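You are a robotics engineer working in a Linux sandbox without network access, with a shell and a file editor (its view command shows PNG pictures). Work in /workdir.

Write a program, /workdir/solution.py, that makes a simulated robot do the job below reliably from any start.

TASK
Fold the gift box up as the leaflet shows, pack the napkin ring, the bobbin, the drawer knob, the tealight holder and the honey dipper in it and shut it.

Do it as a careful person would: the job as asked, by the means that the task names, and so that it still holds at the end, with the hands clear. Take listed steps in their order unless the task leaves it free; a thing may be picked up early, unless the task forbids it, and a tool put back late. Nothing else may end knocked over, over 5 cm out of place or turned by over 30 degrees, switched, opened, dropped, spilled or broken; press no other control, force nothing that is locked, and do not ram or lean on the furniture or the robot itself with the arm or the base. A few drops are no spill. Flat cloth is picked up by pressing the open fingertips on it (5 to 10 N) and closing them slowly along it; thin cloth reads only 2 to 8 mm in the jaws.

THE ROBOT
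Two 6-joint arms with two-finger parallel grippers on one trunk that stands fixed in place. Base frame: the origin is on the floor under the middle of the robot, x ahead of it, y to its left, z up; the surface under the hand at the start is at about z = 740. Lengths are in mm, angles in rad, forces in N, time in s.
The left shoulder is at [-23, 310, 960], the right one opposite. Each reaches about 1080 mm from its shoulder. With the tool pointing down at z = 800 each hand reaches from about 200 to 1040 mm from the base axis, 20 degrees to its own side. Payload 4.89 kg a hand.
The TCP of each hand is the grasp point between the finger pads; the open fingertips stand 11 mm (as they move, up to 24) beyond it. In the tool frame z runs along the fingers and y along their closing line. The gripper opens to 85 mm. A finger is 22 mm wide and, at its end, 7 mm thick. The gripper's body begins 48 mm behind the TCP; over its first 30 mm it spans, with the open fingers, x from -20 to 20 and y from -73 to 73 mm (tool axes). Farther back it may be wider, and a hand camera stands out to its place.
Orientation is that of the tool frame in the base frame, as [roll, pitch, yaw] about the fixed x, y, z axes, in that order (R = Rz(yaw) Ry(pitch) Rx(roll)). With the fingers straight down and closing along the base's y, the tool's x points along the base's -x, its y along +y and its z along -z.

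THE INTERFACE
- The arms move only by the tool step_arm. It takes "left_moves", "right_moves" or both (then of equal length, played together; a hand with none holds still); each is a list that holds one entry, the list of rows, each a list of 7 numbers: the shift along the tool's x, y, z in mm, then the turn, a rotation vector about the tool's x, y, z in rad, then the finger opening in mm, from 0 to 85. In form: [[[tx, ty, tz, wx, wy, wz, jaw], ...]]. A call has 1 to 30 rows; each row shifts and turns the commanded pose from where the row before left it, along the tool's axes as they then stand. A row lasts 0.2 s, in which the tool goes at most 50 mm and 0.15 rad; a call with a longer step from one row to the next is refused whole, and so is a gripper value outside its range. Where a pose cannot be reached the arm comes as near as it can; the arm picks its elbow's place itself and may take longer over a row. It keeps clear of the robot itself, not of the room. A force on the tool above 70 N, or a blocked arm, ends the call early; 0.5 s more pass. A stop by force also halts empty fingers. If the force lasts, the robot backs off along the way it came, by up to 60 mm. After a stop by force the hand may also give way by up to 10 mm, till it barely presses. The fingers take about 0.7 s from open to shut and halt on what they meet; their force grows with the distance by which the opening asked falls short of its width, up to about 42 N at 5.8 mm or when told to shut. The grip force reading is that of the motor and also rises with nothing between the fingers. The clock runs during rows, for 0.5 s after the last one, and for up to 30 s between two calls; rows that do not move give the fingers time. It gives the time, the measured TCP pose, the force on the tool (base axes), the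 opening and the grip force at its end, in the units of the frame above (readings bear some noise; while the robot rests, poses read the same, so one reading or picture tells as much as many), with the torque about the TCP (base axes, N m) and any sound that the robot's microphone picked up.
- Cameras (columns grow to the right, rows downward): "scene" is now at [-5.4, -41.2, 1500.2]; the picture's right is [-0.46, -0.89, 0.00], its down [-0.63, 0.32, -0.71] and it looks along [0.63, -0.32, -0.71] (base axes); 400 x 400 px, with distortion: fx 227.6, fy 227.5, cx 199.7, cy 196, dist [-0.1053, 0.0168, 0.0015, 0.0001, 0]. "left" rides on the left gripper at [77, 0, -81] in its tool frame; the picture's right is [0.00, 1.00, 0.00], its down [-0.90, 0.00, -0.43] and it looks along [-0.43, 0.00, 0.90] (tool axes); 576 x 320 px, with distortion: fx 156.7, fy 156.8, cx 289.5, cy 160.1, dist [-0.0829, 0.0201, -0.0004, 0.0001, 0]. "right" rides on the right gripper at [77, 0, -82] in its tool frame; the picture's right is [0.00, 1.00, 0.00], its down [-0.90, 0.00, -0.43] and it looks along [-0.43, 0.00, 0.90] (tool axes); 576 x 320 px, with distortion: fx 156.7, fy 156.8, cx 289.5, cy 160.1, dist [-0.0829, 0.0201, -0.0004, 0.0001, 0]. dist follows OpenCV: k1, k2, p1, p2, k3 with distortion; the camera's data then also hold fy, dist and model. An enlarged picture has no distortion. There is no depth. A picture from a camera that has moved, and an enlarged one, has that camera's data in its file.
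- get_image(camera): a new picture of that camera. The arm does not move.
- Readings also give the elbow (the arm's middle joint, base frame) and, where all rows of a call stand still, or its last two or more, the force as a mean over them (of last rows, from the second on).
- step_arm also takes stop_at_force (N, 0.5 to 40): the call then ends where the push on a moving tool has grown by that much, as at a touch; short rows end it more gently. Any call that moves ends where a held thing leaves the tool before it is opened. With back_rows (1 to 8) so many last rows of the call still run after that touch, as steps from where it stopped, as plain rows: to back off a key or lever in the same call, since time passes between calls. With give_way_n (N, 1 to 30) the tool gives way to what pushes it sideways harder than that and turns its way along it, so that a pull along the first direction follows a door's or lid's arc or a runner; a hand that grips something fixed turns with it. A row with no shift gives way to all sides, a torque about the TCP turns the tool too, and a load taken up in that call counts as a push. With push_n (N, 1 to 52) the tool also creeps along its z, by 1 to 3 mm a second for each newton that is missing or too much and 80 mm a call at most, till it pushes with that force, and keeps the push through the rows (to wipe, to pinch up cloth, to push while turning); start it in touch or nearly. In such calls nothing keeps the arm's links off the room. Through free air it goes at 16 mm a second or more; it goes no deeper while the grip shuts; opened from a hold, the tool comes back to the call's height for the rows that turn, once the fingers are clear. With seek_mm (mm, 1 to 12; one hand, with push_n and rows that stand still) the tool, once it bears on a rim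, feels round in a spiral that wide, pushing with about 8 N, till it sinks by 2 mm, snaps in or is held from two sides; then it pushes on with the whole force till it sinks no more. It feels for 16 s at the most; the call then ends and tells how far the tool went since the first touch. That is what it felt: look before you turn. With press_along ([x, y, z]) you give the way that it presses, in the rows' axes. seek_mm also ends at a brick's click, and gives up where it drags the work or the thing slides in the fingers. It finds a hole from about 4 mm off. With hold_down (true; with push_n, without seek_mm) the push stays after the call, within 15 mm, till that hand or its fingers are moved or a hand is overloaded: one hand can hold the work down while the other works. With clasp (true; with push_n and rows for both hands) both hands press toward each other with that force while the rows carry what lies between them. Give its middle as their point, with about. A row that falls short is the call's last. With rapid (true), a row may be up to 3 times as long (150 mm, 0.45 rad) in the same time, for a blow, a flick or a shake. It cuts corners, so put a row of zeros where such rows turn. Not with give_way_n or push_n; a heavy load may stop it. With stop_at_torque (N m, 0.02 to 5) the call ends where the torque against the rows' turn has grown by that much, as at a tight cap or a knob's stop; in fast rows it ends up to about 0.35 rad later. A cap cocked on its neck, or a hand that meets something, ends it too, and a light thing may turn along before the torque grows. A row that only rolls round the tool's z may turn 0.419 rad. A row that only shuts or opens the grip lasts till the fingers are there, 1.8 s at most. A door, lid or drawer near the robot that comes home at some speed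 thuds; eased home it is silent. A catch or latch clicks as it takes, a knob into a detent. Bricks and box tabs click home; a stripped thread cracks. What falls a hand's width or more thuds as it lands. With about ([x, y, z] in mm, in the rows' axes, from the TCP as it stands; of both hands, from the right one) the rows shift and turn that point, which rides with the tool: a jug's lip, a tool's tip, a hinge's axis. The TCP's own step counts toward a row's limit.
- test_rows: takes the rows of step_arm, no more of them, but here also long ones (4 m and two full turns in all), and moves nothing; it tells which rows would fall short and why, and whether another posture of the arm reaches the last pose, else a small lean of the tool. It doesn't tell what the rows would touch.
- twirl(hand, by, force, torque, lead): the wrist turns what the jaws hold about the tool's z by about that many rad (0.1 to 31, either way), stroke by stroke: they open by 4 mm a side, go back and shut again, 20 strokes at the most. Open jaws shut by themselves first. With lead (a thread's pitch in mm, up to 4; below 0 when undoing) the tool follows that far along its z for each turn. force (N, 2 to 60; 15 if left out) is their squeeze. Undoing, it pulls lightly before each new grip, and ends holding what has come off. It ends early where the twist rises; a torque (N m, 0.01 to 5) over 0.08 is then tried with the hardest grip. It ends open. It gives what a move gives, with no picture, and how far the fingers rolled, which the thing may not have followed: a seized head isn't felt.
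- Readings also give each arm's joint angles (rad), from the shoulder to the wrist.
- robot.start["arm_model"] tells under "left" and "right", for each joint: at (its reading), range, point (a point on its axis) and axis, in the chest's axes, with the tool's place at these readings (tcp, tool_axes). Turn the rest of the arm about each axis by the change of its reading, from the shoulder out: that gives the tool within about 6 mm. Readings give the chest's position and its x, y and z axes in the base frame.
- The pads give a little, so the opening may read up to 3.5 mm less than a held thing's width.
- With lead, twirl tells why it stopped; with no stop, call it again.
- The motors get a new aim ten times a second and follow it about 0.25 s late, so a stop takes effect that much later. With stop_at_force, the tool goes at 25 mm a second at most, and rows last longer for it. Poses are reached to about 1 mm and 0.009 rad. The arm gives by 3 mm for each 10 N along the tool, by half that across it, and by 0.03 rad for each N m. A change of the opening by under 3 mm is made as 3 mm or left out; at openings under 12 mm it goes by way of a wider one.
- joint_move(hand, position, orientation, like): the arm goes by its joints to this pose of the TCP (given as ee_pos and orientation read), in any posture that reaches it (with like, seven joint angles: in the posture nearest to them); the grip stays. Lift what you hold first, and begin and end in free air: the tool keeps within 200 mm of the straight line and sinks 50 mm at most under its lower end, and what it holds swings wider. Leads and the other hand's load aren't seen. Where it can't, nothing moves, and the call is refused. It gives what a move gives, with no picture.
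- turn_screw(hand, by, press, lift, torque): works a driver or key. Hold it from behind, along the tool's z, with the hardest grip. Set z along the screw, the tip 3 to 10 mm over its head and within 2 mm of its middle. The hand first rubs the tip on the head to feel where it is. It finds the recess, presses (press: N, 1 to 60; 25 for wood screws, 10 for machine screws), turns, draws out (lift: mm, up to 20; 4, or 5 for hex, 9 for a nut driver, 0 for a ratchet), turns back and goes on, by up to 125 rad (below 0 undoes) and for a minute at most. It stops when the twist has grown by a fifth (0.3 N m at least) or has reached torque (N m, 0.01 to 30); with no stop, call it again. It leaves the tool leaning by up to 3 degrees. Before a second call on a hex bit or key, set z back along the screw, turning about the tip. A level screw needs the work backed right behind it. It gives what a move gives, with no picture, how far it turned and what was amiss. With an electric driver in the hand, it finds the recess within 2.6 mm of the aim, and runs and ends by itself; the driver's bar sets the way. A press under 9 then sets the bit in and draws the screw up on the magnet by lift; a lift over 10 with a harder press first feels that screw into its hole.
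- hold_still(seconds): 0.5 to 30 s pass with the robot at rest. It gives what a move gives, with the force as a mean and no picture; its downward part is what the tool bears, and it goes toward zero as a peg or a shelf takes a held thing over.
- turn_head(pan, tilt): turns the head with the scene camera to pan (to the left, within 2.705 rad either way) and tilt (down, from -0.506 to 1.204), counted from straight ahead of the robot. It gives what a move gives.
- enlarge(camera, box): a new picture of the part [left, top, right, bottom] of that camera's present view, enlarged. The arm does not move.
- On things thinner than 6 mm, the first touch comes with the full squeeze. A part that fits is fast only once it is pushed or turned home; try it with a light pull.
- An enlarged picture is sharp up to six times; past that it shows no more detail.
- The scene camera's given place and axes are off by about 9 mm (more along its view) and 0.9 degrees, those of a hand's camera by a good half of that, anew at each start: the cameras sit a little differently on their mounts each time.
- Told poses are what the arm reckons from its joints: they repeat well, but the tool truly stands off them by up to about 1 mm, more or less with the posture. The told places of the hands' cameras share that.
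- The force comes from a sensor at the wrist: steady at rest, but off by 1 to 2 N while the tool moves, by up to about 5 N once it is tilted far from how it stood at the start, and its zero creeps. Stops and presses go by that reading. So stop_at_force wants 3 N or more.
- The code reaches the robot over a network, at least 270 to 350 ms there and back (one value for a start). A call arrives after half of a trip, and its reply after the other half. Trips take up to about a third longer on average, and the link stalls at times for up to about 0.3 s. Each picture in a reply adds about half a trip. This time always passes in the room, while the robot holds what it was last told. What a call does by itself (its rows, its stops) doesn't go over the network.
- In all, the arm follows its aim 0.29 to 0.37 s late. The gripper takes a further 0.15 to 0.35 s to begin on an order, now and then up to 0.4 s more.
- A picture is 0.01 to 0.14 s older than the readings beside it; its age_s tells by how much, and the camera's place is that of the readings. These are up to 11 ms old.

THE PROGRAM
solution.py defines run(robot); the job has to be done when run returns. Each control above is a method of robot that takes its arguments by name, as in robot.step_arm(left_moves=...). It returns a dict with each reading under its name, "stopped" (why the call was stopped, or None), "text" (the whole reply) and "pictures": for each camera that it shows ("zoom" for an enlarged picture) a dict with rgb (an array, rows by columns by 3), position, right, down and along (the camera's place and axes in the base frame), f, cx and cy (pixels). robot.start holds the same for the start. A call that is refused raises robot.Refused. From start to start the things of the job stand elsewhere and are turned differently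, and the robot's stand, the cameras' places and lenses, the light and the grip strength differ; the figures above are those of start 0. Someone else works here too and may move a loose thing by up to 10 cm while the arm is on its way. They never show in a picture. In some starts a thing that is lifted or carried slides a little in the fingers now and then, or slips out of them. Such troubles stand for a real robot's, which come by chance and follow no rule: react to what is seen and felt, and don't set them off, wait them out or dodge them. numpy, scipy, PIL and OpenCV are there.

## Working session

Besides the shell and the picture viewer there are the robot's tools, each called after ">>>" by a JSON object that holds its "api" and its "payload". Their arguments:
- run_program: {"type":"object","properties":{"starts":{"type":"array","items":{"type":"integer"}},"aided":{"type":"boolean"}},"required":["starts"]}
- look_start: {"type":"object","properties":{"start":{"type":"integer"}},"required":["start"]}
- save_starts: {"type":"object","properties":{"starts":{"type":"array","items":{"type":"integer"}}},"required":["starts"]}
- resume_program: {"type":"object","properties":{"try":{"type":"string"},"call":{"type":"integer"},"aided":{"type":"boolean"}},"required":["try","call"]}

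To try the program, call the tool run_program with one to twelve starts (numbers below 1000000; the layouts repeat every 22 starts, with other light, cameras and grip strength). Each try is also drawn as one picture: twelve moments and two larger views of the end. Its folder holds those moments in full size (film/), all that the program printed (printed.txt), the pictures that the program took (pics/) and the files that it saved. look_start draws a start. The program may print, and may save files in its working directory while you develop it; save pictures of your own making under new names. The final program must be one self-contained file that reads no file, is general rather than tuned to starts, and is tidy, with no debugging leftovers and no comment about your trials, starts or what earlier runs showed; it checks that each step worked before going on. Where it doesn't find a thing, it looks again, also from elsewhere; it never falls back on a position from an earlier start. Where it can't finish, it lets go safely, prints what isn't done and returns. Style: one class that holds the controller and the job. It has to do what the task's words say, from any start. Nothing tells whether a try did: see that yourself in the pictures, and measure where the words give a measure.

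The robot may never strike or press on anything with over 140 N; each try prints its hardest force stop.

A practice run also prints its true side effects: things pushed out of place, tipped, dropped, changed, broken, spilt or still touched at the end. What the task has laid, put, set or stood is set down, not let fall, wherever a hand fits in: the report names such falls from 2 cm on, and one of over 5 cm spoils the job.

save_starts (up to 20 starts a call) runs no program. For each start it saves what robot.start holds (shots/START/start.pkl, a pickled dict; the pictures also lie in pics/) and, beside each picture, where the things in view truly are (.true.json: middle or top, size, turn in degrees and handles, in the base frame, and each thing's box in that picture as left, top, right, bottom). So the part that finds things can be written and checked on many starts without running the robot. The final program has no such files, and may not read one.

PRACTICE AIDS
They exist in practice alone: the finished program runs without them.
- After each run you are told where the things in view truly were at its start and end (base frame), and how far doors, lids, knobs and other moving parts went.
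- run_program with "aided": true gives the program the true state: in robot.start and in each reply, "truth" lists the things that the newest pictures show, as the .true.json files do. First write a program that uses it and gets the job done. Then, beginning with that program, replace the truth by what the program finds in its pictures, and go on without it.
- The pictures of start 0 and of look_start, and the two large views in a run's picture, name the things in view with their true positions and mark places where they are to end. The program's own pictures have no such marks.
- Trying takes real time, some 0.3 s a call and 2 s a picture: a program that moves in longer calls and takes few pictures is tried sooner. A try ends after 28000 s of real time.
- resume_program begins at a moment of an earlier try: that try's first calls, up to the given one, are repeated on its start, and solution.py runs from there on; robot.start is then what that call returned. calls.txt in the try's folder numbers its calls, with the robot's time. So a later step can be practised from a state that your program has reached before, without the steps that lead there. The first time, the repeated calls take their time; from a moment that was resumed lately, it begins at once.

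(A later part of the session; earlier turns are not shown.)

```bash
cd /workdir; cat src/c_eyes.py
```

```text
    # ----- seeing -----

    def look(self, camera):
        """A picture with its camera's place, and the part of it that the arms leave clear."""
        picture = self.call("enlarge", camera=camera, box=FRAMING[camera])["pictures"]["zoom"]
        view = {"camera": camera, "rgb": cv2.GaussianBlur(picture["rgb"].astype(np.float32), (0, 0), 0.7),
                "place": np.array(picture["position"]), "f": picture["f"], "centre": np.array([picture["cx"], picture["cy"]]),
                "axes": np.column_stack([picture[key] for key in ("right", "down", "along")])}
        solids = []
        for hand in HANDS:
            ends = arm_shape(hand, self.joints(hand), self.aim[hand][2] and self.reading[hand + "_opening"])[2][0]
            first = FINGERS - 2 if hand == camera else 0
            solids += [(pair[:, None] + (radius + 4) * AROUND).reshape(-1, 3) for pair, radius in zip(ends[first:], RADII[first:])]
        view["clear"] = 1 - shadow(view, self.mounts[camera], solids)
        return view

    def view_of(self, target, distance, sight=-UP, wide=None, hands=HANDS):
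        """Takes a hand to where its camera sees target, as nearly as can be along sight, and looks."""
        poses = [(target - distance * axes @ SIGHT - axes @ CAMERA, axes, 85) for axes in LOOKING]
        costs = np.array([np.degrees(np.arccos(min(1, pose[1] @ SIGHT @ unit(sight)))) / 5 for pose in poses])
        costs += 0 if wide is None else np.array([4 - 4 * pose[1][:, 1] @ wide for pose in poses])
        found, obstacles = [], self.obstacles()
        for hand in hands:
            q, shapes, room = self.postures(hand, poses, obstacles)
            room = np.minimum(room, shapes[:, FINGERS:, 0, 2].min(1) - self.origin[2] - 50)
            effort = np.abs(q - self.joints(hand)).max(1)
            found += [(costs[k] + effort[k], hand, k) for k in np.flatnonzero(room > 18)]
        for _, hand, k in sorted(found)[:6]:
            try:
                self.travel({hand: poses[k], OTHER[hand]: self.resting(OTHER[hand])})
                return self.look(hand)
            except Trouble:
                continue
        return None

    def frames(self, folds=None, origin=None, axes=None):
        """The panels' turns and shifts into the base frame."""
        origin, axes = (self.origin, self.axes) if origin is None else (origin, axes)
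        return {name: (axes @ rotation, origin + axes @ shift) for name, (rotation, shift) in panel_frames(folds or self.folds).items()}

    def fit_box(self, views, loose=(), calibrate=False):
        """Fits the box's place and loose folds to its outline in the views; keeps them if the outline bears them out."""
        names = [name for name in PANELS if name in loose or abs(self.folds[name]) > 4]
        cameras = sorted({view["camera"] for view in views})
        spread = np.r_[40, 40, 0.5 if calibrate else 0.01, 8, [8 if name in loose else 2.5 for name in names],
                       np.tile(np.repeat([5, 0.01] if calibrate else [1.3, 0.002], 3), len(cameras))]
        panels, points, _ = rim_points()

        def state(x):
            x = x * spread
            folds = {**self.folds, **{name: self.folds[name] + change for name, change in zip(names, x[4:])}}
            mounts = {**self.mounts, **{c: self.mounts[c] + change for c, change in zip(cameras, x[4 + len(names):].reshape(-1, 6))}}
            return folds, self.origin + x[:3], turn(UP, x[3]) @ self.axes, mounts

        def misses(x):
            *box, mounts = state(x)
            frames = self.frames(*box)
            return np.concatenate([((project(view, mounts[view["camera"]], placed(frames, panels[k], points[k])) - edge) * normals).sum(1)
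                                   for view, (k, normals, edge, _) in zip(views, matches)])
        x = np.zeros(len(spread))
        for reach in (14, 8, 4, 3):
            *box, mounts = state(x)
            matches = [match_outline(view, mounts[view["camera"]], self.frames(*box), reach) for view in views]
            miss = misses(x)
            slopes = np.column_stack([(misses(x + step) - miss) / 1e-3 for step in 1e-3 * np.eye(len(x))])
            for _ in range(5):
                weights = 0.3 / (1 + (miss / (0.25 * reach)) ** 2)
                certainty = slopes.T @ (slopes * weights[:, None]) + np.eye(len(x))
                step = np.linalg.solve(certainty, slopes.T @ (weights * miss) + x)
                x, miss = x - step, miss - slopes @ step
        doubt = spread * np.sqrt(np.diag(np.linalg.inv(certainty)))
        agreed = [(np.abs(part) < 1.3).sum() for part in np.split(miss, np.cumsum([len(m[0]) for m in matches])[:-1])]
        self.note = (list(zip(agreed, [m[3] for m in matches])), doubt[[0, 1, 3]], [doubt[4 + names.index(n)] for n in loose])
        if any(count < 0.55 * m[3] - 12 for count, m in zip(agreed, matches)) or sum(agreed) < 50 or (doubt[[0, 1, 3]] > [3, 3, 0.8]).any():
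            return False
        folds, self.origin, self.axes, mounts = state(x)
        self.folds.update({name: folds[name] for name in loose})
        if calibrate:
            self.mounts = mounts
        return True

    def seek_box(self, views, span):
        """Finds the box afresh in the views, turned by up to span either way."""
        for step in (4, 2):
            headings = heading_of(self.axes[:, 0]) + np.arange(-span, span + 1, step)
            share, origin, heading = search_box(views, self.mounts, self.folds, self.origin, headings)
            if share < 0.25:
                return False
            self.origin, self.axes, span = origin, turn(UP, heading), 4
        return True

    def corners(self):
        return outline_of("base", panel_frames({})) @ self.axes.T + self.origin

    def shift_from(self, corners):
        return np.linalg.norm(self.corners() - corners, axis=1).max()

    def check_place(self):
        """Makes sure that the hands' cameras show the box where it is thought to be."""
        place, before = (self.origin, self.axes), self.corners()
        there = self.trusting or self.fit_box([self.look(hand) for hand in HANDS]) and self.shift_from(before) < 8
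        (self.origin, self.axes), self.trusting = place, False
        if not there:
            raise Astray("the box is not where it was")

    def inspect(self, guesses=(), y=80, first_sight=-UP):
        """Looks at the box, that far along it, for its place and the angles of the panels that are guessed."""
        self.let_go()
        for sight, distance in ((first_sight, 300), (-UP, 400), (Y - 2 * UP, 380), (X - 2 * UP, 440), (-Y - 2 * UP, 380)):
            view = self.view_of(y * Y, distance + 60 * (not guesses), sight, Y)
            for afresh in (False, True) * bool(view):
                self.folds.update(guesses)
                if afresh and not self.seek_box([view], 40):
                    break
                if guesses:
                    self.fit_box([view], guesses)
                for name in guesses:
                    self.folds[name] = self.scan_fold(view, name)
                if self.fit_box([view], guesses):
                    return
        raise Trouble("the box is not to be seen")

    def scan_fold(self, view, name):
        """The angle at which a panel best covers the card in a picture; an ear over the flat card shows by its darker face."""
        mount, light = self.mounts[view["camera"]], view["rgb"].sum(-1)
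        card = np.clip((warmth(view["rgb"]) - 0.06) * 30, -1, 1) * view["clear"] * (light > 60)
        flat = [solid for other, solid in zip(PANELS, panel_solids(self.frames())) if other != name and np.ptp(solid[:, 2]) < 12]
        dark = np.clip((0.88 - light / cv2.morphologyEx(light + 1, cv2.MORPH_CLOSE, np.ones((25, 25)))) * 12, -1, 1)
        dark *= view["clear"] * shadow(view, mount, flat) * ("ear" in name)

        def score(angle):
            solids = panel_solids(self.frames({**self.folds, name: angle}))
            own = shadow(view, mount, [solids[list(PANELS).index(name)]])
            return (shadow(view, mount, solids) * card).sum() + (own * dark).sum() - 0.5 * abs(angle - self.folds[name])
        return max(range(-72 if "ear" in name else 0, 130, 3), key=score)

    def survey(self):
        """Finds the blank, learns from it how the cameras sit, and maps the table."""
        self.origin = 700 * X + 740 * UP
        for pan in (None, 0.0, 0.7, -0.7):
            if pan is not None:
                self.travel({hand: self.resting(hand) for hand in HANDS})
                self.call("turn_head", pan=pan, tilt=0.75)
            glances = [self.look(camera) for camera in ("scene", *HANDS)]
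            if not self.seek_box(glances, 180):
                continue
            views = []
            for hand, (y, distance, sight, wide) in itertools.product(HANDS, SURVEY):
                views.append(self.view_of(y * Y, distance, np.array(sight), np.array(wide), [hand]))
            views = [view for view in views if view] + [self.look("scene")]
            if self.seek_box(views, 40) and self.fit_box(views, calibrate=True):
                self.map_table(views)
                along = np.cross(UP, self.edge[0])
                for far in (330, 560):    # the table where the lid will lie, and behind it
                    target = (self.workplace() + far * along + 40 * self.edge[0] - self.origin) @ self.axes
                    views += [view for view in [self.view_of(target, 400, wide=along @ self.axes)] if view]
                self.map_table(views)
                return self.find_things(THINGS, views)
        raise Trouble("the blank is not to be seen")

    def map_table(self, views):
        """Maps the table's front edge, its free top, and how far each place is from other things that stand on it."""
        apart = distance_from(footprint(self.folds, self.origin, self.axes))
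        looks = bare_table([overhead(view, self.mounts[view["camera"]], self.origin[2]) for view in views], (apart > 20) & (apart < 150))
        bare = np.nansum(looks, 0) > 0.45 * np.isfinite(looks).sum(0)
        labels = cv2.connectedComponents(cv2.morphologyEx(bare.astype(np.uint8), cv2.MORPH_OPEN, disc(10)) | (apart < 16))[1]
        top = labels == labels[apart == 0][0]
        self.edge = normal, offset = strongest_edge(looks, (apart < 25) | (apart > 400) | (distance_from(top) > 20), np.arange(-80, 80, 0.5))
        depth, along = GRID @ normal[:2] - offset, GRID @ np.cross(UP, normal)[:2]
        beyond = (depth < 8) | (along < np.percentile(along[top & (depth > 30)], 1) + 8)
        free = cv2.morphologyEx((top | beyond).astype(np.uint8), cv2.MORPH_CLOSE, disc(45))
        self.top = (free > 0) & ~beyond
        self.clutter = distance_from(1 - free) - distance_from(free)

    def spot_things(self, names, views, area):
        """The patches of wood in an area that the other things do not account for."""
        known = [capsule_of(name, *place) for name, place in self.things.items() if name not in names]
        return wooden_things(views, self.mounts, self.frames(), self.origin[2] + 13, area, known)

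    def find_things(self, names, views=()):
        """Looks over the table until each of these things is found."""
        views, last = list(views), [self.thing(name)[0][:2] for name in names if name in self.things]
        self.things = {name: place for name, place in self.things.items() if name not in names}
        for x, y in (*last, (100, -330), (0, 0), (220, -330), (0, -450), (0, 330), (250, 0), (-100, -330)):
            views += [view for view in [self.view_of(np.array([x, y, 0]), 360)] if view]
            patches = self.spot_things(names, views, distance_from(self.top) < 20)
            costs = np.array([[unlikeness(name, patch) + np.linalg.norm(patch["centre"] - self.origin) / 1000 for patch in patches] for name in names])
            rows, columns = linear_sum_assignment(costs)
            self.note = costs[rows, columns]; self.S('things %s' % self.note)
            if len(rows) == len(names) and costs[rows, columns].max() < 2.6 + 0.1 * len(views):
                self.things.update({name: (patches[k]["centre"], patches[k]["heading"]) for name, k in zip(names, columns)})
                return
        raise Trouble("not all the things are to be seen")

    def refind(self, name, views, reach=45):
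        """Takes a thing's place from close views; returns how far it was from where it was thought to be."""
        centre, heading = self.things[name]
        patches = self.spot_things([name], views, np.linalg.norm(GRID - centre[:2], axis=-1) < reach + THINGS[name][0] / 2 + 12)
        costs = [unlikeness(name, patch) + np.linalg.norm(patch["centre"] - centre) / reach for patch in patches]
        self.note = costs
        if min(costs, default=9) > 3:
            return np.inf
        patch = patches[np.argmin(costs)]
        self.things[name] = patch["centre"], patch["heading"]
        return np.linalg.norm(capsule_of(name, *self.things[name])[0][:, None] - capsule_of(name, centre, heading)[0], axis=-1).min(1).max()
```

```bash
cd /workdir; cat src/c_fold.py
```

```text
    # ----- folding -----

    def prise(self, hand, crease, width, axes, push):
        """Lifts a flat panel by friction on its edge, so that it stays a little way up; returns its crease as felt."""
        point, out, _ = crease
        at = functools.partial(beside, crease, axes)
        self.stroke(hand, (40, at(width + 7, 12)), (8, at(width + 7, 3)))
        on_table = self.overhang(point + width * out) < -5 and self.stroke(hand, (1.5, at(width + 7, -7)), stop_at_force=3)
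        floor = self.pose(hand)[0][2] - TIP - point[2] - 1.2 if on_table else -0.8
        self.S('floor %.1f' % floor)
        for _ in range(4):
            short = push / 3
            self.stroke(hand, (10, at(width + 6, floor)), (4, at(width - short, floor)))
            short += np.clip((push - self.force(hand) @ out) / 1.7, -5, 8)
            self.stroke(hand, (3, at(width - short, floor)))
            self.S('push')
            error = (self.pose(hand)[0] - crease[0]) @ out - 9 - width
            crease, short = (crease[0] + error * out, out, UP), short + error
            at = functools.partial(beside, crease, axes)
            self.stroke(hand, (20, *[at((width - short) * cos(a), floor + (width - 0.7 * short) * sin(a))
                                     for a in (4, 10, 17, 25, 34, 45)]))
            self.S('t45')
            lifted = self.force(hand) @ out > 0.25 * push
            self.stroke(hand, (12, at(0.75 * width, 0.6 * width), at(width + 4, 0.3 * width), at(width + 4, 1)))
            self.S('rest')
            if lifted:
                return crease
        raise Trouble("a panel could not be lifted off the table")

    def overhang(self, point):
        """How far a place stands out over the table's front edge."""
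        normal, offset = self.edge
        return offset - normal @ (self.origin + self.axes @ point)

    def fold_panel(self, name, top, dwell):
        """Raises a side, a wing or the flap and folds it over to the angle top, from where it springs back."""
        width, push, spots = (48.1, 23, BASE_SPOTS) if "side" in name else (40.3, 28, LID_SPOTS)
        rocked = max(0, self.folds["back wall"] - 10)    # the base rocks up while the lid is pressed flat
        radius, sweeps = width - 11, [{"base": rocked, "back wall": rocked, name: angle} for angle in (self.folds[name], 90, 140)]
        creases = [crease_of(name, along=along) for along in (0, -35, 35)]
        hanging = [crease for crease in creases if self.overhang(crease[0] + width * crease[1]) > 22]
        if hanging:
            def from_below(option):
                crease, axes = option
                start = touching(crease[0] + crease[1] * (width + 16) - 14 * UP, axes, UP - crease[1])
                return [self.clear_of(start), start, *pushing(crease, radius, (60, top - 15), axes)]
            options = [(crease, leaning(heading_of(crease[1]) + swing, 35, spin))
                       for crease, swing, spin in itertools.product(hanging, (0, 30, -30), (180, 0, 90, -90))]
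            hand, (crease, axes) = self.set_up(from_below, options, spots, 45, sweeps)
            start = from_below((crease, axes))[1]
            legs = [(35, start), (10, shifted(start, -24 * crease[1])), (8, *pushing(crease, radius, range(0, 90, 11), axes))]
        else:
            def from_above(option):
                start = beside(*option, width + 7, 0)
                return [self.clear_of(start), start, *pushing(option[0], radius, (90, top), option[1])]
            options = [(crease, tool_axes(-UP, x=way * crease[1])) for crease in creases for way in (1, -1)]
            hand, (crease, axes) = self.set_up(from_above, options, spots, 48, sweeps)
            if self.folds[name] < 12:
                crease = self.prise(hand, crease, width, axes, push)
            at = functools.partial(beside, crease, axes)
            legs = [(30, at(width + 4, 1)), (6, *[at(width * cos(a) - 5, width * (sin(a) - 0.3)) for a in (19, 28, 37, 46, 55)]),
                    (8, at(0.3 * width, 0.85 * radius))]
        self.stroke(hand, *legs, (8, *pushing(crease, radius, [*range(90, top, 11), top], axes)))
        self.S('top')
        if dwell:
            self.call("hold_still", seconds=dwell)
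        back = pushing(crease, radius, range(top - 20, 50, -20), axes)
        self.stroke(hand, (16, *back), (30, hover(back[-1], 90)))
        self.S('back')
        others = {ear: -42 for ear in PANELS if PANELS[ear][0] == name} or {"back wall": self.folds["back wall"]}
        self.inspect({name: 0.53 * top, **others}, crease_of(name)[0][1])

    def fold_ear(self, name, top):
        """Leans the side out so that its ear swings clear of the card below, creases the ear and sets the side square."""
        point, out, _ = crease_of(name)
        corner, inward = np.sign(point) * [96.5, 98, 0], -np.sign(point) * X
        first = int(min(self.folds[name], 0)) - 20

        def swung(option, angle):
            normal = cos(angle) * inward - sin(angle) * out
            lean, high = np.interp(angle, [0, 100, 150], [12, 20, 0]), np.interp(angle, [0, 120], [8, 18])
            slant = turn(Y, -option[1] * np.interp(angle, [100, 150], [1, 0.5]))
            axes = slant @ tool_axes(sin(lean) * normal - cos(lean) * UP, x=option[0] * inward)
            return pushing((corner + high * UP, out, inward), 42, [angle], axes)[0]

        def poses(option):
            axes = turn(Y, -option[1] / 2) @ tool_axes(-UP, x=option[0] * inward)
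            inside = touching(corner - 70 * out + 22 * inward + 30 * UP + option[1] / 8 * X, axes, -inward)
            return [hover(inside), inside, *[swung(option, a) for a in (first, 45, 90, 130, top)]]
        spots = [(x, -np.sign(point[1]) * y) for x in (-40, 0, 40) for y in (0, 35, 70)]
        options = list(itertools.product((1, -1), (0, 12, 22)))    # which way round, and the slant toward the robot
        hand, way = self.set_up(poses, options, spots, 35, [{}, {name: 90}, {name: 140}], lambda option: option[1] / 2.5)
        inside, outside = poses(way)[1:3]
        self.stroke(hand, (30, inside), (7, shifted(inside, -26 * inward)), (20, inside), (45, hover(inside), hover(outside)),
                    (12, outside), (14, *[swung(way, a) for a in (*range(first + 15, top, 18), top)]))
        self.S('top')
        back = [swung(way, a) for a in np.linspace(top - 20, 0.55 * top - 25, 4)]
        away = touching(corner - 28 * out - 20 * inward + 34 * UP, inside[1], inward)
        self.stroke(hand, (20, *back), (45, hover(back[-1]), hover(away)), (35, away), (7, shifted(away, 20.5 * inward)),
                    (20, away), (45, hover(away)))
        self.S('off')
        self.inspect({name: 0.55 * top, PANELS[name][0]: 90}, 0)

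    def fold_front_wall(self):
        """Stands the front wall up, rolls its inner wall down over the ears and clicks its tabs home."""
        crease, flat = crease_of("front wall"), self.folds["wall top"] < 25

        def poses(option):
            axes = tool_axes(-UP, x=option[0] * Y)
            raising = [beside(crease, axes, *place) for place in ((108, 75), (108, 0), (0, 85), (-40, 35), (50, 115))]
            rolling = [astride(crease, option[1], *place, 40, 85) for place in ((52, 80), (48, 30), (34, 23))]
            turning = between(raising[-1], rolling[:1], 100)[2::3]
            return (raising + turning) * flat + rolling + [rolled(crease, option[1], 70), nipping(crease, option[1], 11, 18, -19)]
        hand, (first, way) = self.set_up(poses, list(itertools.product((1, -1), repeat=2)), REAR_SPOTS, 42)
        if flat:
            crease = self.raise_front_wall(hand, crease, tool_axes(-UP, x=first * Y))
        if crease and self.roll_inner_wall(hand, crease, way):
            self.folds.update({"front wall": 90, "wall top": 90, "inner wall": 90, "right front ear": 90, "left front ear": 90})
        self.inspect({"front wall": self.folds["front wall"]}, 0)

    def raise_front_wall(self, hand, crease, axes):
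        """Lifts the front wall by the inner wall's edge, stands it up and bends its top over; returns its crease as felt if that worked."""
        point, out, _ = crease
        if self.folds["front wall"] < 20:
            point = self.prise(hand, (point + 50 * out, out, UP), 51, axes, 21)[0] - 50 * out
        at = functools.partial(beside, (point, out), axes)
        by_edge = [at(95 * cos(a), 95 * sin(a) - np.interp(a, [5, 30, 60], [9, 10, 14])) for a in (5, 8, 11, *range(15, 56, 5))]
        by_face = [at(radius * cos(a), radius * sin(a)) for a, radius in ((58, 85), (68, 86), (78, 87), (88, 88))]
        self.stroke(hand, (8, *by_edge), (10, *by_face)); self.S('up')
        self.stroke(hand, (5, *[at(2 - 41 * sin(a), 47.8 + 41 * cos(a)) for a in (15, 30, 45, 60, 73, 85)])); self.S('over')
        for back in (3.5, 7, 1):    # the ears must lie flat against the wall, or the inner wall lands on them
            self.stroke(hand, (2, at(back - 41, 51.4))); self.S('back')
            down = [at(back - 22 - radius * sin(a), 47.8 + radius * cos(a)) for a, radius in ((95, 20), (110, 21), (125, 22), (140, 23))]
            self.stroke(hand, (3, *down), stop_at_force=26)
            bent = self.pose(hand)[0][2] < 45 + TIP
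            if bent:
                self.S('down')
                self.call("hold_still", seconds=4)
                break
            self.S('stopped')
        self.stroke(hand, (14, at(-40, 50), at(-20, 70), at(10, 90), at(50, 115))); self.S('off')
        self.folds.update({"front wall": 52, "wall top": 57 if bent else 24, "inner wall": 28})
        return (point - out, out, UP) if bent else None

    def roll_inner_wall(self, hand, crease, way):
        """Takes the front wall between the fingers and rolls the inner wall down; returns whether its tabs clicked home."""
        at, nip = functools.partial(astride, crease, way), functools.partial(nipping, crease, way)
        clicks = self.clicks
        self.stroke(hand, (25, at(52, 80, 40, 85), at(48, 30, 40, 85)),
                    (8, *[at(*place, 40, 85) for place in ((34, 23), (24, 26), (12, 33), (1, 38))]),
                    (4, at(1, 42, 40, 72), at(1, 42, 40, 60), at(1, 40, 40, 55)))
        self.S('on')
        self.stroke(hand, (4, *[rolled(crease, way, a) for a in range(70, 151, 8)]))
        self.S('rolled')
        self.call("hold_still", seconds=2)
        nips = [nip(inside, 18, -15) for inside in (22, 18, 14, 11)]
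        self.stroke(hand, (4, *nips, *[(*nips[-1][:2], 0)] * 3)); self.S('nipped')
        for high, lean in itertools.product((22.5, 22.5, 18, 14, 10), (-4, -19)):    # rocking walks the tabs over the base into their slots
            if self.clicks - clicks < 2:
                self.stroke(hand, (1.5, *[(*nip(7.5, high + 0.15 * lean, lean)[:2], 0)] * 2)); self.S('rock %d' % lean)
        wide = (*nip(8, 20, 0)[:2], 30)
        if self.clicks == clicks:
            self.stroke(hand, (5, *[rolled(crease, way, a) for a in range(150, 69, -16)], at(1, 42, 40, 85)),
                        (12, at(24, 26, 40, 85), at(48, 30, 40, 85), at(52, 80, 40, 85)))
            self.folds["inner wall"] = 50
            return False
        top = touching(crease[0] + [0, 4.2, 48.5], wide[1])
        self.stroke(hand, (4, *[(*self.aimed(hand)[:2], 30)] * 3, wide)); self.S('open')
        self.stroke(hand, (25, hover(wide, 66), *[hover(top, 66)] * 4), (8, shifted(top, 4 * UP)), (2, shifted(top, -11 * UP)))
        self.S('pressed')
        self.stroke(hand, (15, hover(top, 90)))
        self.S('off')
        return True

    def raise_lid(self, top, dwell):
        """Takes the lid by a wing and stands it up, which creases the back wall, and eases it back to where it rests."""
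        def pinch(option, angle, jaw, back=0):
            name, way, along, slant, swivel = option
            side, begun = np.sign(PANELS[name][1][0]), min(1, abs(angle - first) / 35)
            rotation, shift = panel_frames({name: max(self.folds[name], 45), "back wall": angle - 12 * begun, "lid": 12 * begun})[name]
            axes = rotation @ turn(UP, side * (slant + swivel * begun)) @ tool_axes(-side * X, y=way * UP)
            return rotation @ [side * 117, along, CARD / 2] + shift - (8 + back) * axes[:, 2], axes, jaw

        def poses(option):
            return [pinch(option, first, wide, 60), *[pinch(option, a, 30) for a in np.linspace(first, top, 6)], pinch(option, 46, wide, 60)]
        first, wide = self.folds["back wall"], 80 if self.folds["left lid wing"] < 60 else 30
        wings = [name for name in ("right lid wing", "left lid wing")
                 if self.folds[name] > 60 or first > 10 or self.overhang(crease_of(name)[0] + 40 * crease_of(name)[1]) > 28]
        options = list(itertools.product(wings, (1, -1), (225, 285), (-10, 0, 15, 30, 45), (0, 28)))
        sweeps = [{}, {"back wall": 50}, {"back wall": 90, "lid": 12}]
        hand, option = self.set_up(poses, options, FRONT_SPOTS, 25, sweeps, lambda option: abs(option[3]) / 15 + option[4] / 6)
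        self.S('option %s' % (option,))
        at = functools.partial(pinch, option)
        self.stroke(hand, (20, at(first, wide), at(first, 0), at(first, 0))); self.S('pinched')
        self.stroke(hand, (30, *[at(a, 0) for a in (first + 4, *np.arange(first + 10, top - 6, 8), top - 6, top)])); self.S('up')
        self.call("hold_still", seconds=dwell)
        self.stroke(hand, (30, *[at(a, 0) for a in range(top - 8, 45, -8)], at(46, wide), at(46, wide), at(46, wide, 60))); self.S('off')
        self.inspect({"back wall": 34}, 0)

    def shut_lid(self):
        """One hand brings the lid over and backs the box; the other tucks the flap in and presses the lid home."""
        def behind(option, angle, radius):
            spin, swing = option
            tilt, steep = np.interp(angle, [60, 130], [45, 30]), max(angle, 45)
            across = upward(180 - tilt)
            axes = turn(across, swing) @ leaning(90, tilt, spin)
            point = crease_of("back wall")[0] + 47.9 * upward(min(angle, 90)) + 193 * upward(angle) + 1.5 * upward(angle - 90)
            thick = 7 * np.clip(0.5 + 3 * across @ upward(steep + 90), 0, 1)
            return point - (193 - radius) * upward(steep) - (40 + thick) * across - tip_length(80) * axes[:, 2], axes, 80

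        def upward(angle):
            return cos(angle) * Y + sin(angle) * UP

        def tucking(axes, lid, angle, further=0):
            return shifted(pushing(crease_of("lid flap", {"back wall": 90, "lid": lid}), 100 - lid, [angle], axes)[0], further * Y)

        def backing(axes):
            return touching(np.array([0, -104, 40]), axes, Y)

        def pressing(axes, y, z):
            return touching(np.array([0, y, z]), axes)
        self.let_go()
        backs = list(itertools.product((90, -90), (0, 20, -20, 35, -35)))
        fronts = [turn(Y, swing) @ leaning(270, 30, spin) for spin, swing in itertools.product((0, 180), (0, 20, -20, 35, -35))]
        back_ways = [[shifted(behind(option, 24, 165), 60 * Y + 90 * UP), shifted(behind(option, 24, 165), 60 * Y),
                      *[behind(option, *step) for step in ((24, 165), (60, 165), (105, 165), (108, 65), (164, 69))]] for option in backs]
        front_ways = [[hover(backing(axes), 90), backing(axes), tucking(axes, 70, 50), pressing(axes, -75, 50)] for axes in fronts]
        scores = []
        for hand in HANDS:
            for a, b in itertools.product(self.workable(hand, back_ways), self.workable(OTHER[hand], front_ways)):
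                room = min(a[2], b[2], gaps(a[1][:, None], RADII, b[1][None], RADII).min())
                swing = abs(backs[a[0]][1]) + 100 * abs(fronts[b[0]][0, 2])
                scores += [(min(room, 24) - 0.2 * swing - a[3] - b[3], hand, a[0], b[0])] * int(room > 0)
        if not scores:
            raise Trouble("the two hands find no room to shut the lid")
        _, hand, back, front = max(scores)
        self.S('shut %s' % ((hand, backs[back], front, max(scores)[0]),))
        self.travel({hand: back_ways[back][0], OTHER[hand]: front_ways[front][0]})
        self.check_place()
        other, axes, at = OTHER[hand], fronts[front], functools.partial(behind, backs[back])
        self.stroke(other, (30, backing(axes)))
        self.stroke(hand, (25, *back_ways[back][1:3], *[at(a, 165) for a in range(33, 106, 9)]),
                    (14, *[at(*step) for step in ((108, 65), (117, 65), (126, 65), (135, 66), (145, 67), (155, 68), (161, 69))]))
        self.folds.update({"back wall": 84, "lid": 60})
        before = shifted(tucking(axes, 70, 50), 5 * UP - 40 * Y)
        self.stroke(other, (20, shifted(backing(axes), -35 * Y), before))
        for further in (7, 10, 13):    # the box and both hands give a little as the flap is pushed in
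            self.stroke(hand, (6, at(161, 69)))
            self.S('over')
            self.stroke(other, (20, tucking(axes, 70, 50)), (6, *[tucking(axes, 70, a, further * (a - 50) / 56) for a in (65, 80, 92, 100, 106)]))
            self.S('tucked')
            lids = (72, 74, 76, 78, 79, 80, 80)
            self.play({hand: [at(93 + lid, 69) for lid in lids], other: [tucking(axes, lid, 106, further) for lid in lids]})
            self.S('in')
            self.stroke(other, (8, shifted(self.aimed(other), -28 * Y)), (25, pressing(axes, -130, 105), pressing(axes, -72, 105)))
            self.S('left')
            self.stroke(other, (5, pressing(axes, -72, 49)), stop_at_force=18)
            self.S('home')
            if contact(self.pose(other))[2] < 53.5:
                break
            self.stroke(other, (20, pressing(axes, -72, 135), before))
        else:
            raise Trouble("the flap does not go in behind the front wall")
        self.play({h: between(self.aimed(h), [shifted(self.aimed(h), 60 * UP)], 12) for h in HANDS})
        self.S('up')
        self.folds.update({"back wall": 88, "lid flap": 86})
        self.inspect({"lid": 92}, 0, X - 0.8 * UP)
```

```bash
cd /workdir; cat src/d_move.py
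```

```text
    # ----- moving the things and the blank -----

    def thing(self, name):
        """A thing's centre and heading in the box's frame."""
        centre, heading = self.things[name]
        return (centre - self.origin) @ self.axes, heading - heading_of(self.axes[:, 0])

    def grips(self, name, floor):
        """Poses for taking a thing, each with its cost and the heading that the closing fingers give to the thing."""
        (length, width, *_), (centre, lying) = THINGS[name], self.thing(name)
        grips, long = [], length > width
        twists = [twist for twist in (20, -20, 40, -40) if long and self.gap_to_others(name, centre, lying + twist) > 0]
        for heading, tilt, way, twist in itertools.product(range(0, 360, 20), (0, 15, 25, 35, 45, 58), (1, -1), (0, *twists)):
            axes = leaning(heading, tilt, 90 - 90 * way)
            if long:
                axes = tool_axes(axes[:, 2], x=way * level(lying + twist))
            if abs(axes[2, 1]) < 0.13 and (tilt or (heading == 0 if long else way > 0)):
                jaw = min(85, width + 24 + 0.9 * abs(twist))
                tip, aim = floor + 2.5 + 11 * abs(axes[2, 0]) + jaw / 2 * abs(axes[2, 1]), floor + (10 if long else 15)
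                place = centre + (aim - 13) * UP + axes[:, 2] * ((tip - aim) / axes[2, 2] - TIP)
                cost = tilt / 6 + 10 * (tilt > 45) + 30 * abs(axes[2, 1]) + abs(twist) / 3
                grips += [((place + slide * level(lying), axes, jaw), cost + abs(slide) / 3, lying + twist) for slide in (0, 25, -25)[:1 + 2 * long]]
        return grips

    def plan_carry(self, name, places):
        """A hand with the poses in which it takes a thing and sets it down at one of the places (centre, headings, cost)."""
        (centre, lying), width, obstacles = self.thing(name), THINGS[name][1], self.obstacles(without=name)
        floor = CARD * (sample(distance_from(footprint(self.folds, self.origin, self.axes)), cell_of(self.things[name][0][None, None]))[0, 0] < 30)
        grips = self.grips(name, floor)
        ways, choices = [[hover(grip[0], 85), grip[0]] for grip in grips], []
        for hand in HANDS:
            scores = [(min(room, 12) - grips[k][1] - 0.5 * effort, hand, k) for k, _, room, effort in self.workable(hand, ways, obstacles)]
            choices += sorted(scores)[-30:]
        for _, hand, k in sorted(choices, reverse=True):
            take, _, heading = grips[k]
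            slide = (contact(take) - centre) @ level(lying) * (heading != lying)
            offset = take[0] - centre + slide * (level(heading) - level(lying))
            options = [(place, turn(UP, angle - heading), cost) for place, angles, cost in places for angle in angles]
            sets = [(place - floor * UP + rotation @ offset, rotation @ take[1], width + 7) for place, rotation, _ in options]
            start = self.joints(hand, [take])[0]
            found = [(min(room, 10) - options[j][2] - 0.7 * np.abs(self.joints(hand, [sets[j]])[0] - start).max(), j)
                     for j, _, room, _ in self.workable(hand, [[hover(pose, 85), pose] for pose in sets], obstacles)]
            if found:
                j = max(found)[1]
                return hand, take, sets[j], heading_of(options[j][1] @ level(heading)), options[j][0]
        raise Trouble(f"no hand can take the {name} to its place")

    def take_up(self, name, places):
        """Finds a thing from close by and lifts it; returns the plan for carrying it to one of the places."""
        sure = self.is_inside(name)
        for _ in range(5):
            hand, take, *plan = self.plan_carry(name, places())
            self.travel({hand: hover(take, 85), OTHER[hand]: self.resting(OTHER[hand])})
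            before, moved = self.things[name][0], self.refind(name, [self.look(hand)]) if not sure else 0
            self.S('refind %s %.1f %s' % (name, moved, self.note))
            if moved == np.inf:    # the fingers may have hidden it
                self.find_things([name])
                sure = np.linalg.norm(self.things[name][0] - before) < 6
            if moved > 4:
                continue
            shut = (*take[:2], 0)
            self.stroke(hand, (25, hover(take, 60 if self.is_inside(name) else 40)))
            if not self.stroke(hand, (5, take), stop_at_force=6):
                self.stroke(hand, (5, shut, shut), (8, shifted(shut, 16 * UP)), (25, hover(shut, 85)))
                self.S('lifted')
                if self.is_holding(hand):
                    return hand, take, *plan
            self.let_go()
            self.find_things([name])
            sure = self.is_inside(name)
        raise Trouble(f"the {name} could not be taken up")

    def is_holding(self, hand):
        return self.aim[hand][2] == 0 and self.reading[hand + "_opening"] > 5

    def set_down(self, hand, pose):
        """Lowers what a hand holds until it stands, and lets go of it."""
        if not self.stroke(hand, (5, shifted((*pose[:2], 0), 14 * UP)), stop_at_force=7):
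            self.stroke(hand, (3, shifted((*pose[:2], 0), -4 * UP)), stop_at_force=3)
        self.S('down')
        here = (*self.pose(hand)[:2], min(85, self.reading[hand + "_opening"] + 12))
        self.stroke(hand, (5, here, here, here), (10, shifted(here, 30 * UP)), (30, hover(here, 85)), (30, (*hover(here, 85)[:2], 85)))

    def carry(self, name, places):
        """Takes a thing to one of the places, and sees where it has come to lie."""
        self.let_go()
        hand, take, put, heading, place = self.take_up(name, places)
        del self.things[name]
        try:
            self.travel({hand: hover((*put[:2], 0), 85)})
        except Trouble:
            put = shifted(self.pose(hand), (take[0] - self.pose(hand)[0]) * UP)
            place = put[0] * [1, 1, 0] + 13 * UP
        held = self.is_holding(hand)
        if held:
            self.set_down(hand, put)
        self.things[name] = self.origin + self.axes @ place, heading + heading_of(self.axes[:, 0])
        if not held or self.refind(name, [self.peer() if self.is_inside(name) else self.look(hand)]) == np.inf:
            self.find_things([name])
        self.S('set %s %s' % (name, self.thing(name)[0] - place))

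    def peer(self):
        """A close view down into the box, which also gives the box's place afresh."""
        view = self.view_of(np.zeros(3), 235, wide=Y)
        if view is None or not self.fit_box([view]):
            self.inspect()
        return view or self.look("scene")

    def is_inside(self, name):
        return self.folds["front wall"] > 80 and np.abs(self.thing(name)[0][:2]).max() < 97

    def gap_to_others(self, name, centre, heading):
        """How far a thing at this place in the box's frame would stay from the other things."""
        ends, radius = capsule_of(name, centre, heading)
        others = [capsule_of(other, *self.thing(other)) for other in self.things if other != name]
        return gaps(ends[None], np.array([radius]), np.array([c[0] for c in others]), np.array([c[1] for c in others]))

    def least_of(self, field, name, centre, heading):
        """The least value of a map of distances under a thing at this place in the box's frame."""
        ends, radius = capsule_of(name, centre, heading)
        return sample(field, cell_of(np.linspace(*ends, 3) @ self.axes.T + self.origin)[None]).min() - radius

    def free_places(self, name, apart, near):
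        """Places for a thing on the bare table, well apart from the box and the other things, the nearest to near first."""
        found, inland = [], distance_from(~self.top)
        for dx, dy in sorted(itertools.product(range(-400, 401, 25), repeat=2), key=np.linalg.norm):
            place = np.array([near[0] + dx, near[1] + dy, 13])
            angles = [a for a in self.thing(name)[1] + np.arange(0, 360, 45) if self.least_of(apart, name, place, a) > 52
                      and self.least_of(inland, name, place, a) > 25 and self.gap_to_others(name, place, a) > 30]
            reach = min(np.linalg.norm(self.origin + self.axes @ place - shoulder(hand)) for hand in HANDS)
            if angles and reach < 1040:
                found.append((place, angles, np.hypot(dx, dy) / 40 + max(0, reach - 880) / 20))
            if len(found) == 30:
                break
        return found

    def clear_way(self, moves=()):
        """Takes the things away from where the box will lie after these moves, and from its way there."""
        now = footprint(self.folds, self.origin, self.axes)
        shapes = [footprint(self.folds, *place) for move in moves for place in move[2][1:]] or [now]
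        apart = np.minimum(distance_from(shapes[-1]), distance_from(np.max(shapes, 0)) + 20)
        for kind, amount, ((origin, axes), *_) in moves:
            if kind == "swing":
                finger = origin + axes @ (self.swing_point(amount[0]) + 23 * X)
                apart = np.minimum(apart, np.linalg.norm(GRID - finger[:2], axis=-1).astype(np.float32))
        for _ in range(10):
            gap, name = min([(self.least_of(apart, name, *self.thing(name)), name) for name in self.things if not self.is_inside(name)], default=(99, ""))
            if gap > 36:
                return
            self.carry(name, lambda: self.free_places(name, np.minimum(apart, distance_from(now) + 20), self.thing(name)[0]))
        raise Trouble("the things could not be moved out of the way")

    def workplace(self):
        """The place for the box's base: where both hands reach it, with its left panels over the table's edge."""
        normal, offset = self.edge
        return (offset + 88) * normal - (135 + 140 * normal[1]) * np.cross(UP, normal) + self.origin[2] * UP

    def swing_point(self, pivot):
        """The point of the blank's right edge that, when pushed, turns it about the pivot."""
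        name = "right side" if pivot > 0 else "right lid wing"
        flat, raised = SWINGS[pivot]
        return np.array([*(flat if self.folds[name] < 8 else raised), 0])

    def misplacement(self, origin, axes):
        """For the blank at this place: how far it has to go inward, along the table's edge and round; 0 where it is near enough."""
        normal, goal = self.edge[0], self.workplace()
        skew = wrapped(heading_of(normal) - heading_of(axes[:, 0]))
        skew *= abs(skew) > 2.4 and self.folds["back wall"] < 10
        inward = (goal - origin - (286 * (skew < 0) - 100 * (skew > 0)) * axes[:, 1]) @ normal
        slide = (goal - origin) @ np.cross(UP, normal)
        return inward * (abs(inward) > (20 if skew else 7)), (slide - 12 * np.sign(slide)) * (abs(slide) > 27), skew

    def moves_from(self, origin, axes):
        """The drags and swings that the blank has room for at this place.

        Each is its kind, a shift or a turn about a pivot, and the blank's places on the way.
        """
        normal, offset = self.edge
        inward, slide, skew = self.misplacement(origin, axes)
        shifts = {(inward, slide), (inward, 0), (0, slide), (inward / 2, 0), (-35, 0), (0, 60), (0, -60)} - {(0, 0)}
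        shifts = [a * normal + b * np.cross(UP, normal) for a, b in shifts]
        moves = [("drag", shift, [(origin + k * shift, axes) for k in (0, 0.3, 0.6, 1)]) for shift in shifts]
        for angle, pivot in itertools.product(np.clip(skew, -24, 24) * np.array([1, 0.5]), SWINGS):
            finger = origin + axes @ (self.swing_point(pivot) + 23 * X)
            if pivot * skew < 0 and sample(self.clutter, cell_of(finger)[None, None]) > 38:
                turned = [turn(UP, k * angle) @ axes for k in (0, 0.3, 0.6, 1)]
                moves.append(("swing", (pivot, angle), [(origin + pivot * (axes - new)[:, 1], new) for new in turned]))

        def allowed(places):
            overlap = [(footprint(self.folds, *place) * (self.clutter < 12)).sum() for place in places]
            return max(overlap) <= overlap[0] + 15 and (places[-1][0] + 75 * places[-1][1][:, 1]) @ normal - offset > 58
        return [move for move in moves if allowed(move[2])]

    def blank_moves(self):
        """A short series of moves that brings the blank square to the workplace, or as near as can be."""
        def end_of(moves):
            return moves[-1][2][-1] if moves else (self.origin, self.axes)

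        def to_go(moves):
            inward, slide, skew = self.misplacement(*end_of(moves))
            return np.sqrt(np.hypot(inward, slide) / 60) + np.sqrt(abs(skew) / 10)
        waiting, tried = [[]], []
        while waiting and len(tried) < 40 and (not tried or to_go(tried[-1])):
            waiting.sort(key=lambda moves: 0.7 * len(moves) + to_go(moves))
            tried.append(waiting.pop(0))
            waiting += [tried[-1] + [move] for move in self.moves_from(*end_of(tried[-1]))]
        return min(tried, key=lambda moves: 0.1 * len(moves) + to_go(moves))

    def work_alone(self, ways, costs):
        """Takes a hand to the start of one of the ways; returns the hand and that way."""
        hand, index = self.choose(ways, costs)
        self.travel({hand: ways[index][0], OTHER[hand]: self.resting(OTHER[hand])})
        self.check_place()
        return hand, ways[index]

    def drag_blank(self, shift):
        """Presses a finger on the base and drags the blank; the finger slides on by about a quarter."""
        shift = shift @ self.axes * min(1, 260 / np.linalg.norm(shift))
        options = list(itertools.product((0, -60, 60), (0, -50, 50), range(0, 360, 30), (0, 20, 35), (0, 180)))
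        starts = [touching(np.array([x, y, 8]) - 0.12 * unit(shift) * min(np.linalg.norm(shift), 100), leaning(*angles)) for x, y, *angles in options]
        ways = [[hover(start, 80), start, shifted(start, 1.24 * shift), hover(shifted(start, 1.24 * shift), 80)] for start in starts]
        hand, way = self.work_alone(ways, [tilt / 6 + np.hypot(x, y) / 10 for x, y, _, tilt, _ in options])
        self.lower(hand, way[1])
        self.press(hand, 12)
        along = [float(v) for v in -UP @ self.aim[hand][1]]
        self.stroke(hand, (10, shifted(self.aimed(hand), way[2][0] - way[1][0])), push_n=12, press_along=along)
        self.resync(hand)
        self.stroke(hand, (25, hover(self.aimed(hand), 80)))
        self.origin = self.origin + self.axes @ shift

    def swing_blank(self, pivot, angle):
        """Pushes one end of the blank sideways by its edge, so that it turns about a point near the other end."""
        edge, centre = self.swing_point(pivot), pivot * Y

        def at(axes, turned, gap, height):
            rotation = turn(UP, turned)
            place, axes, _ = touching(centre + rotation @ (edge + gap * X - centre), rotation @ axes, -rotation[:, 0])
            return hover((place - 20 * UP, axes, 0), height)
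        turns = [turn(X, lean) @ tool_axes(-UP, x=way * X) for lean in (0, 20, -20) for way in (1, -1)]
        ways = [[at(axes, 0, 12, 80), at(axes, 0, 12, 4), at(axes, angle, 0, 4), at(axes, angle, 10, 80)] for axes in turns]
        hand, way = self.work_alone(ways, [20 * abs(axes[1, 2]) for axes in turns])
        axes = way[0][1]
        self.lower(hand, way[1])
        self.stroke(hand, (1.5, at(axes, 0, 12, -6)), stop_at_force=3)
        floor = self.pose(hand)[0][2] - at(axes, 0, 12, 0)[0][2] + 0.4
        self.stroke(hand, (8, at(axes, 0, 10, floor), *[at(axes, a, 0, floor) for a in np.linspace(0, angle, 6)], at(axes, angle, 8, 6)), (30, way[3]))
        self.origin, self.axes = self.origin + self.axes @ (centre - turn(UP, angle) @ centre), turn(UP, angle) @ self.axes

    def place_blank(self):
        """Clears the things out of the way and brings the blank to where both hands can work on it."""
        for _ in range(10):
            moves = self.blank_moves()
            self.S('moves %s' % [m[:2] for m in moves])
            self.clear_way(moves)
            if not moves:
                break
            kind, amount, _ = moves[0]
            self.drag_blank(amount) if kind == "drag" else self.swing_blank(*amount)
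            self.inspect()
        self.settled = self.corners()

    def is_packed(self, name, centre, heading, margin=0):
        ends, radius = capsule_of(name, centre, heading)
        return (np.abs(ends[:, :2] - [0, 4]) + radius + margin < [85, 84]).all()

    def pack(self, name):
        """Sets a thing down in the box, clear of the others and of where the wings and the flap will come down."""
        def places():
            found, waiting = [], [other for other in THINGS if other != name and not (other in self.things and self.is_inside(other))]
            for x, y in itertools.product(np.arange(-66, 67, 6), repeat=2):
                place = np.array([x, y, CARD + 13])
                angles = [a for a in range(0, 360, 30) if self.is_packed(name, place, a, 4) and self.gap_to_others(name, place, a) > 3]
                crowding = [(THINGS[name][1] + THINGS[other][1]) / 2 + 12 - np.linalg.norm(place[:2] - SLOTS[other]) for other in waiting]
                if angles:
                    found.append((place, angles, np.linalg.norm(place[:2] - SLOTS[name]) / 2 + np.maximum(crowding, 0).sum()))
            return sorted(found, key=lambda place: place[2])[:50]
        if name not in self.things:
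            self.find_things([name])
        if not self.is_packed(name, *self.thing(name)):
            try:
                self.plan_carry(name, places())
            except Trouble:
                apart = distance_from(footprint(self.folds, self.origin, self.axes))
                self.carry(name, lambda: self.free_places(name, apart, (0, -190)))
            self.carry(name, places)
        return self.is_packed(name, *self.thing(name))
```

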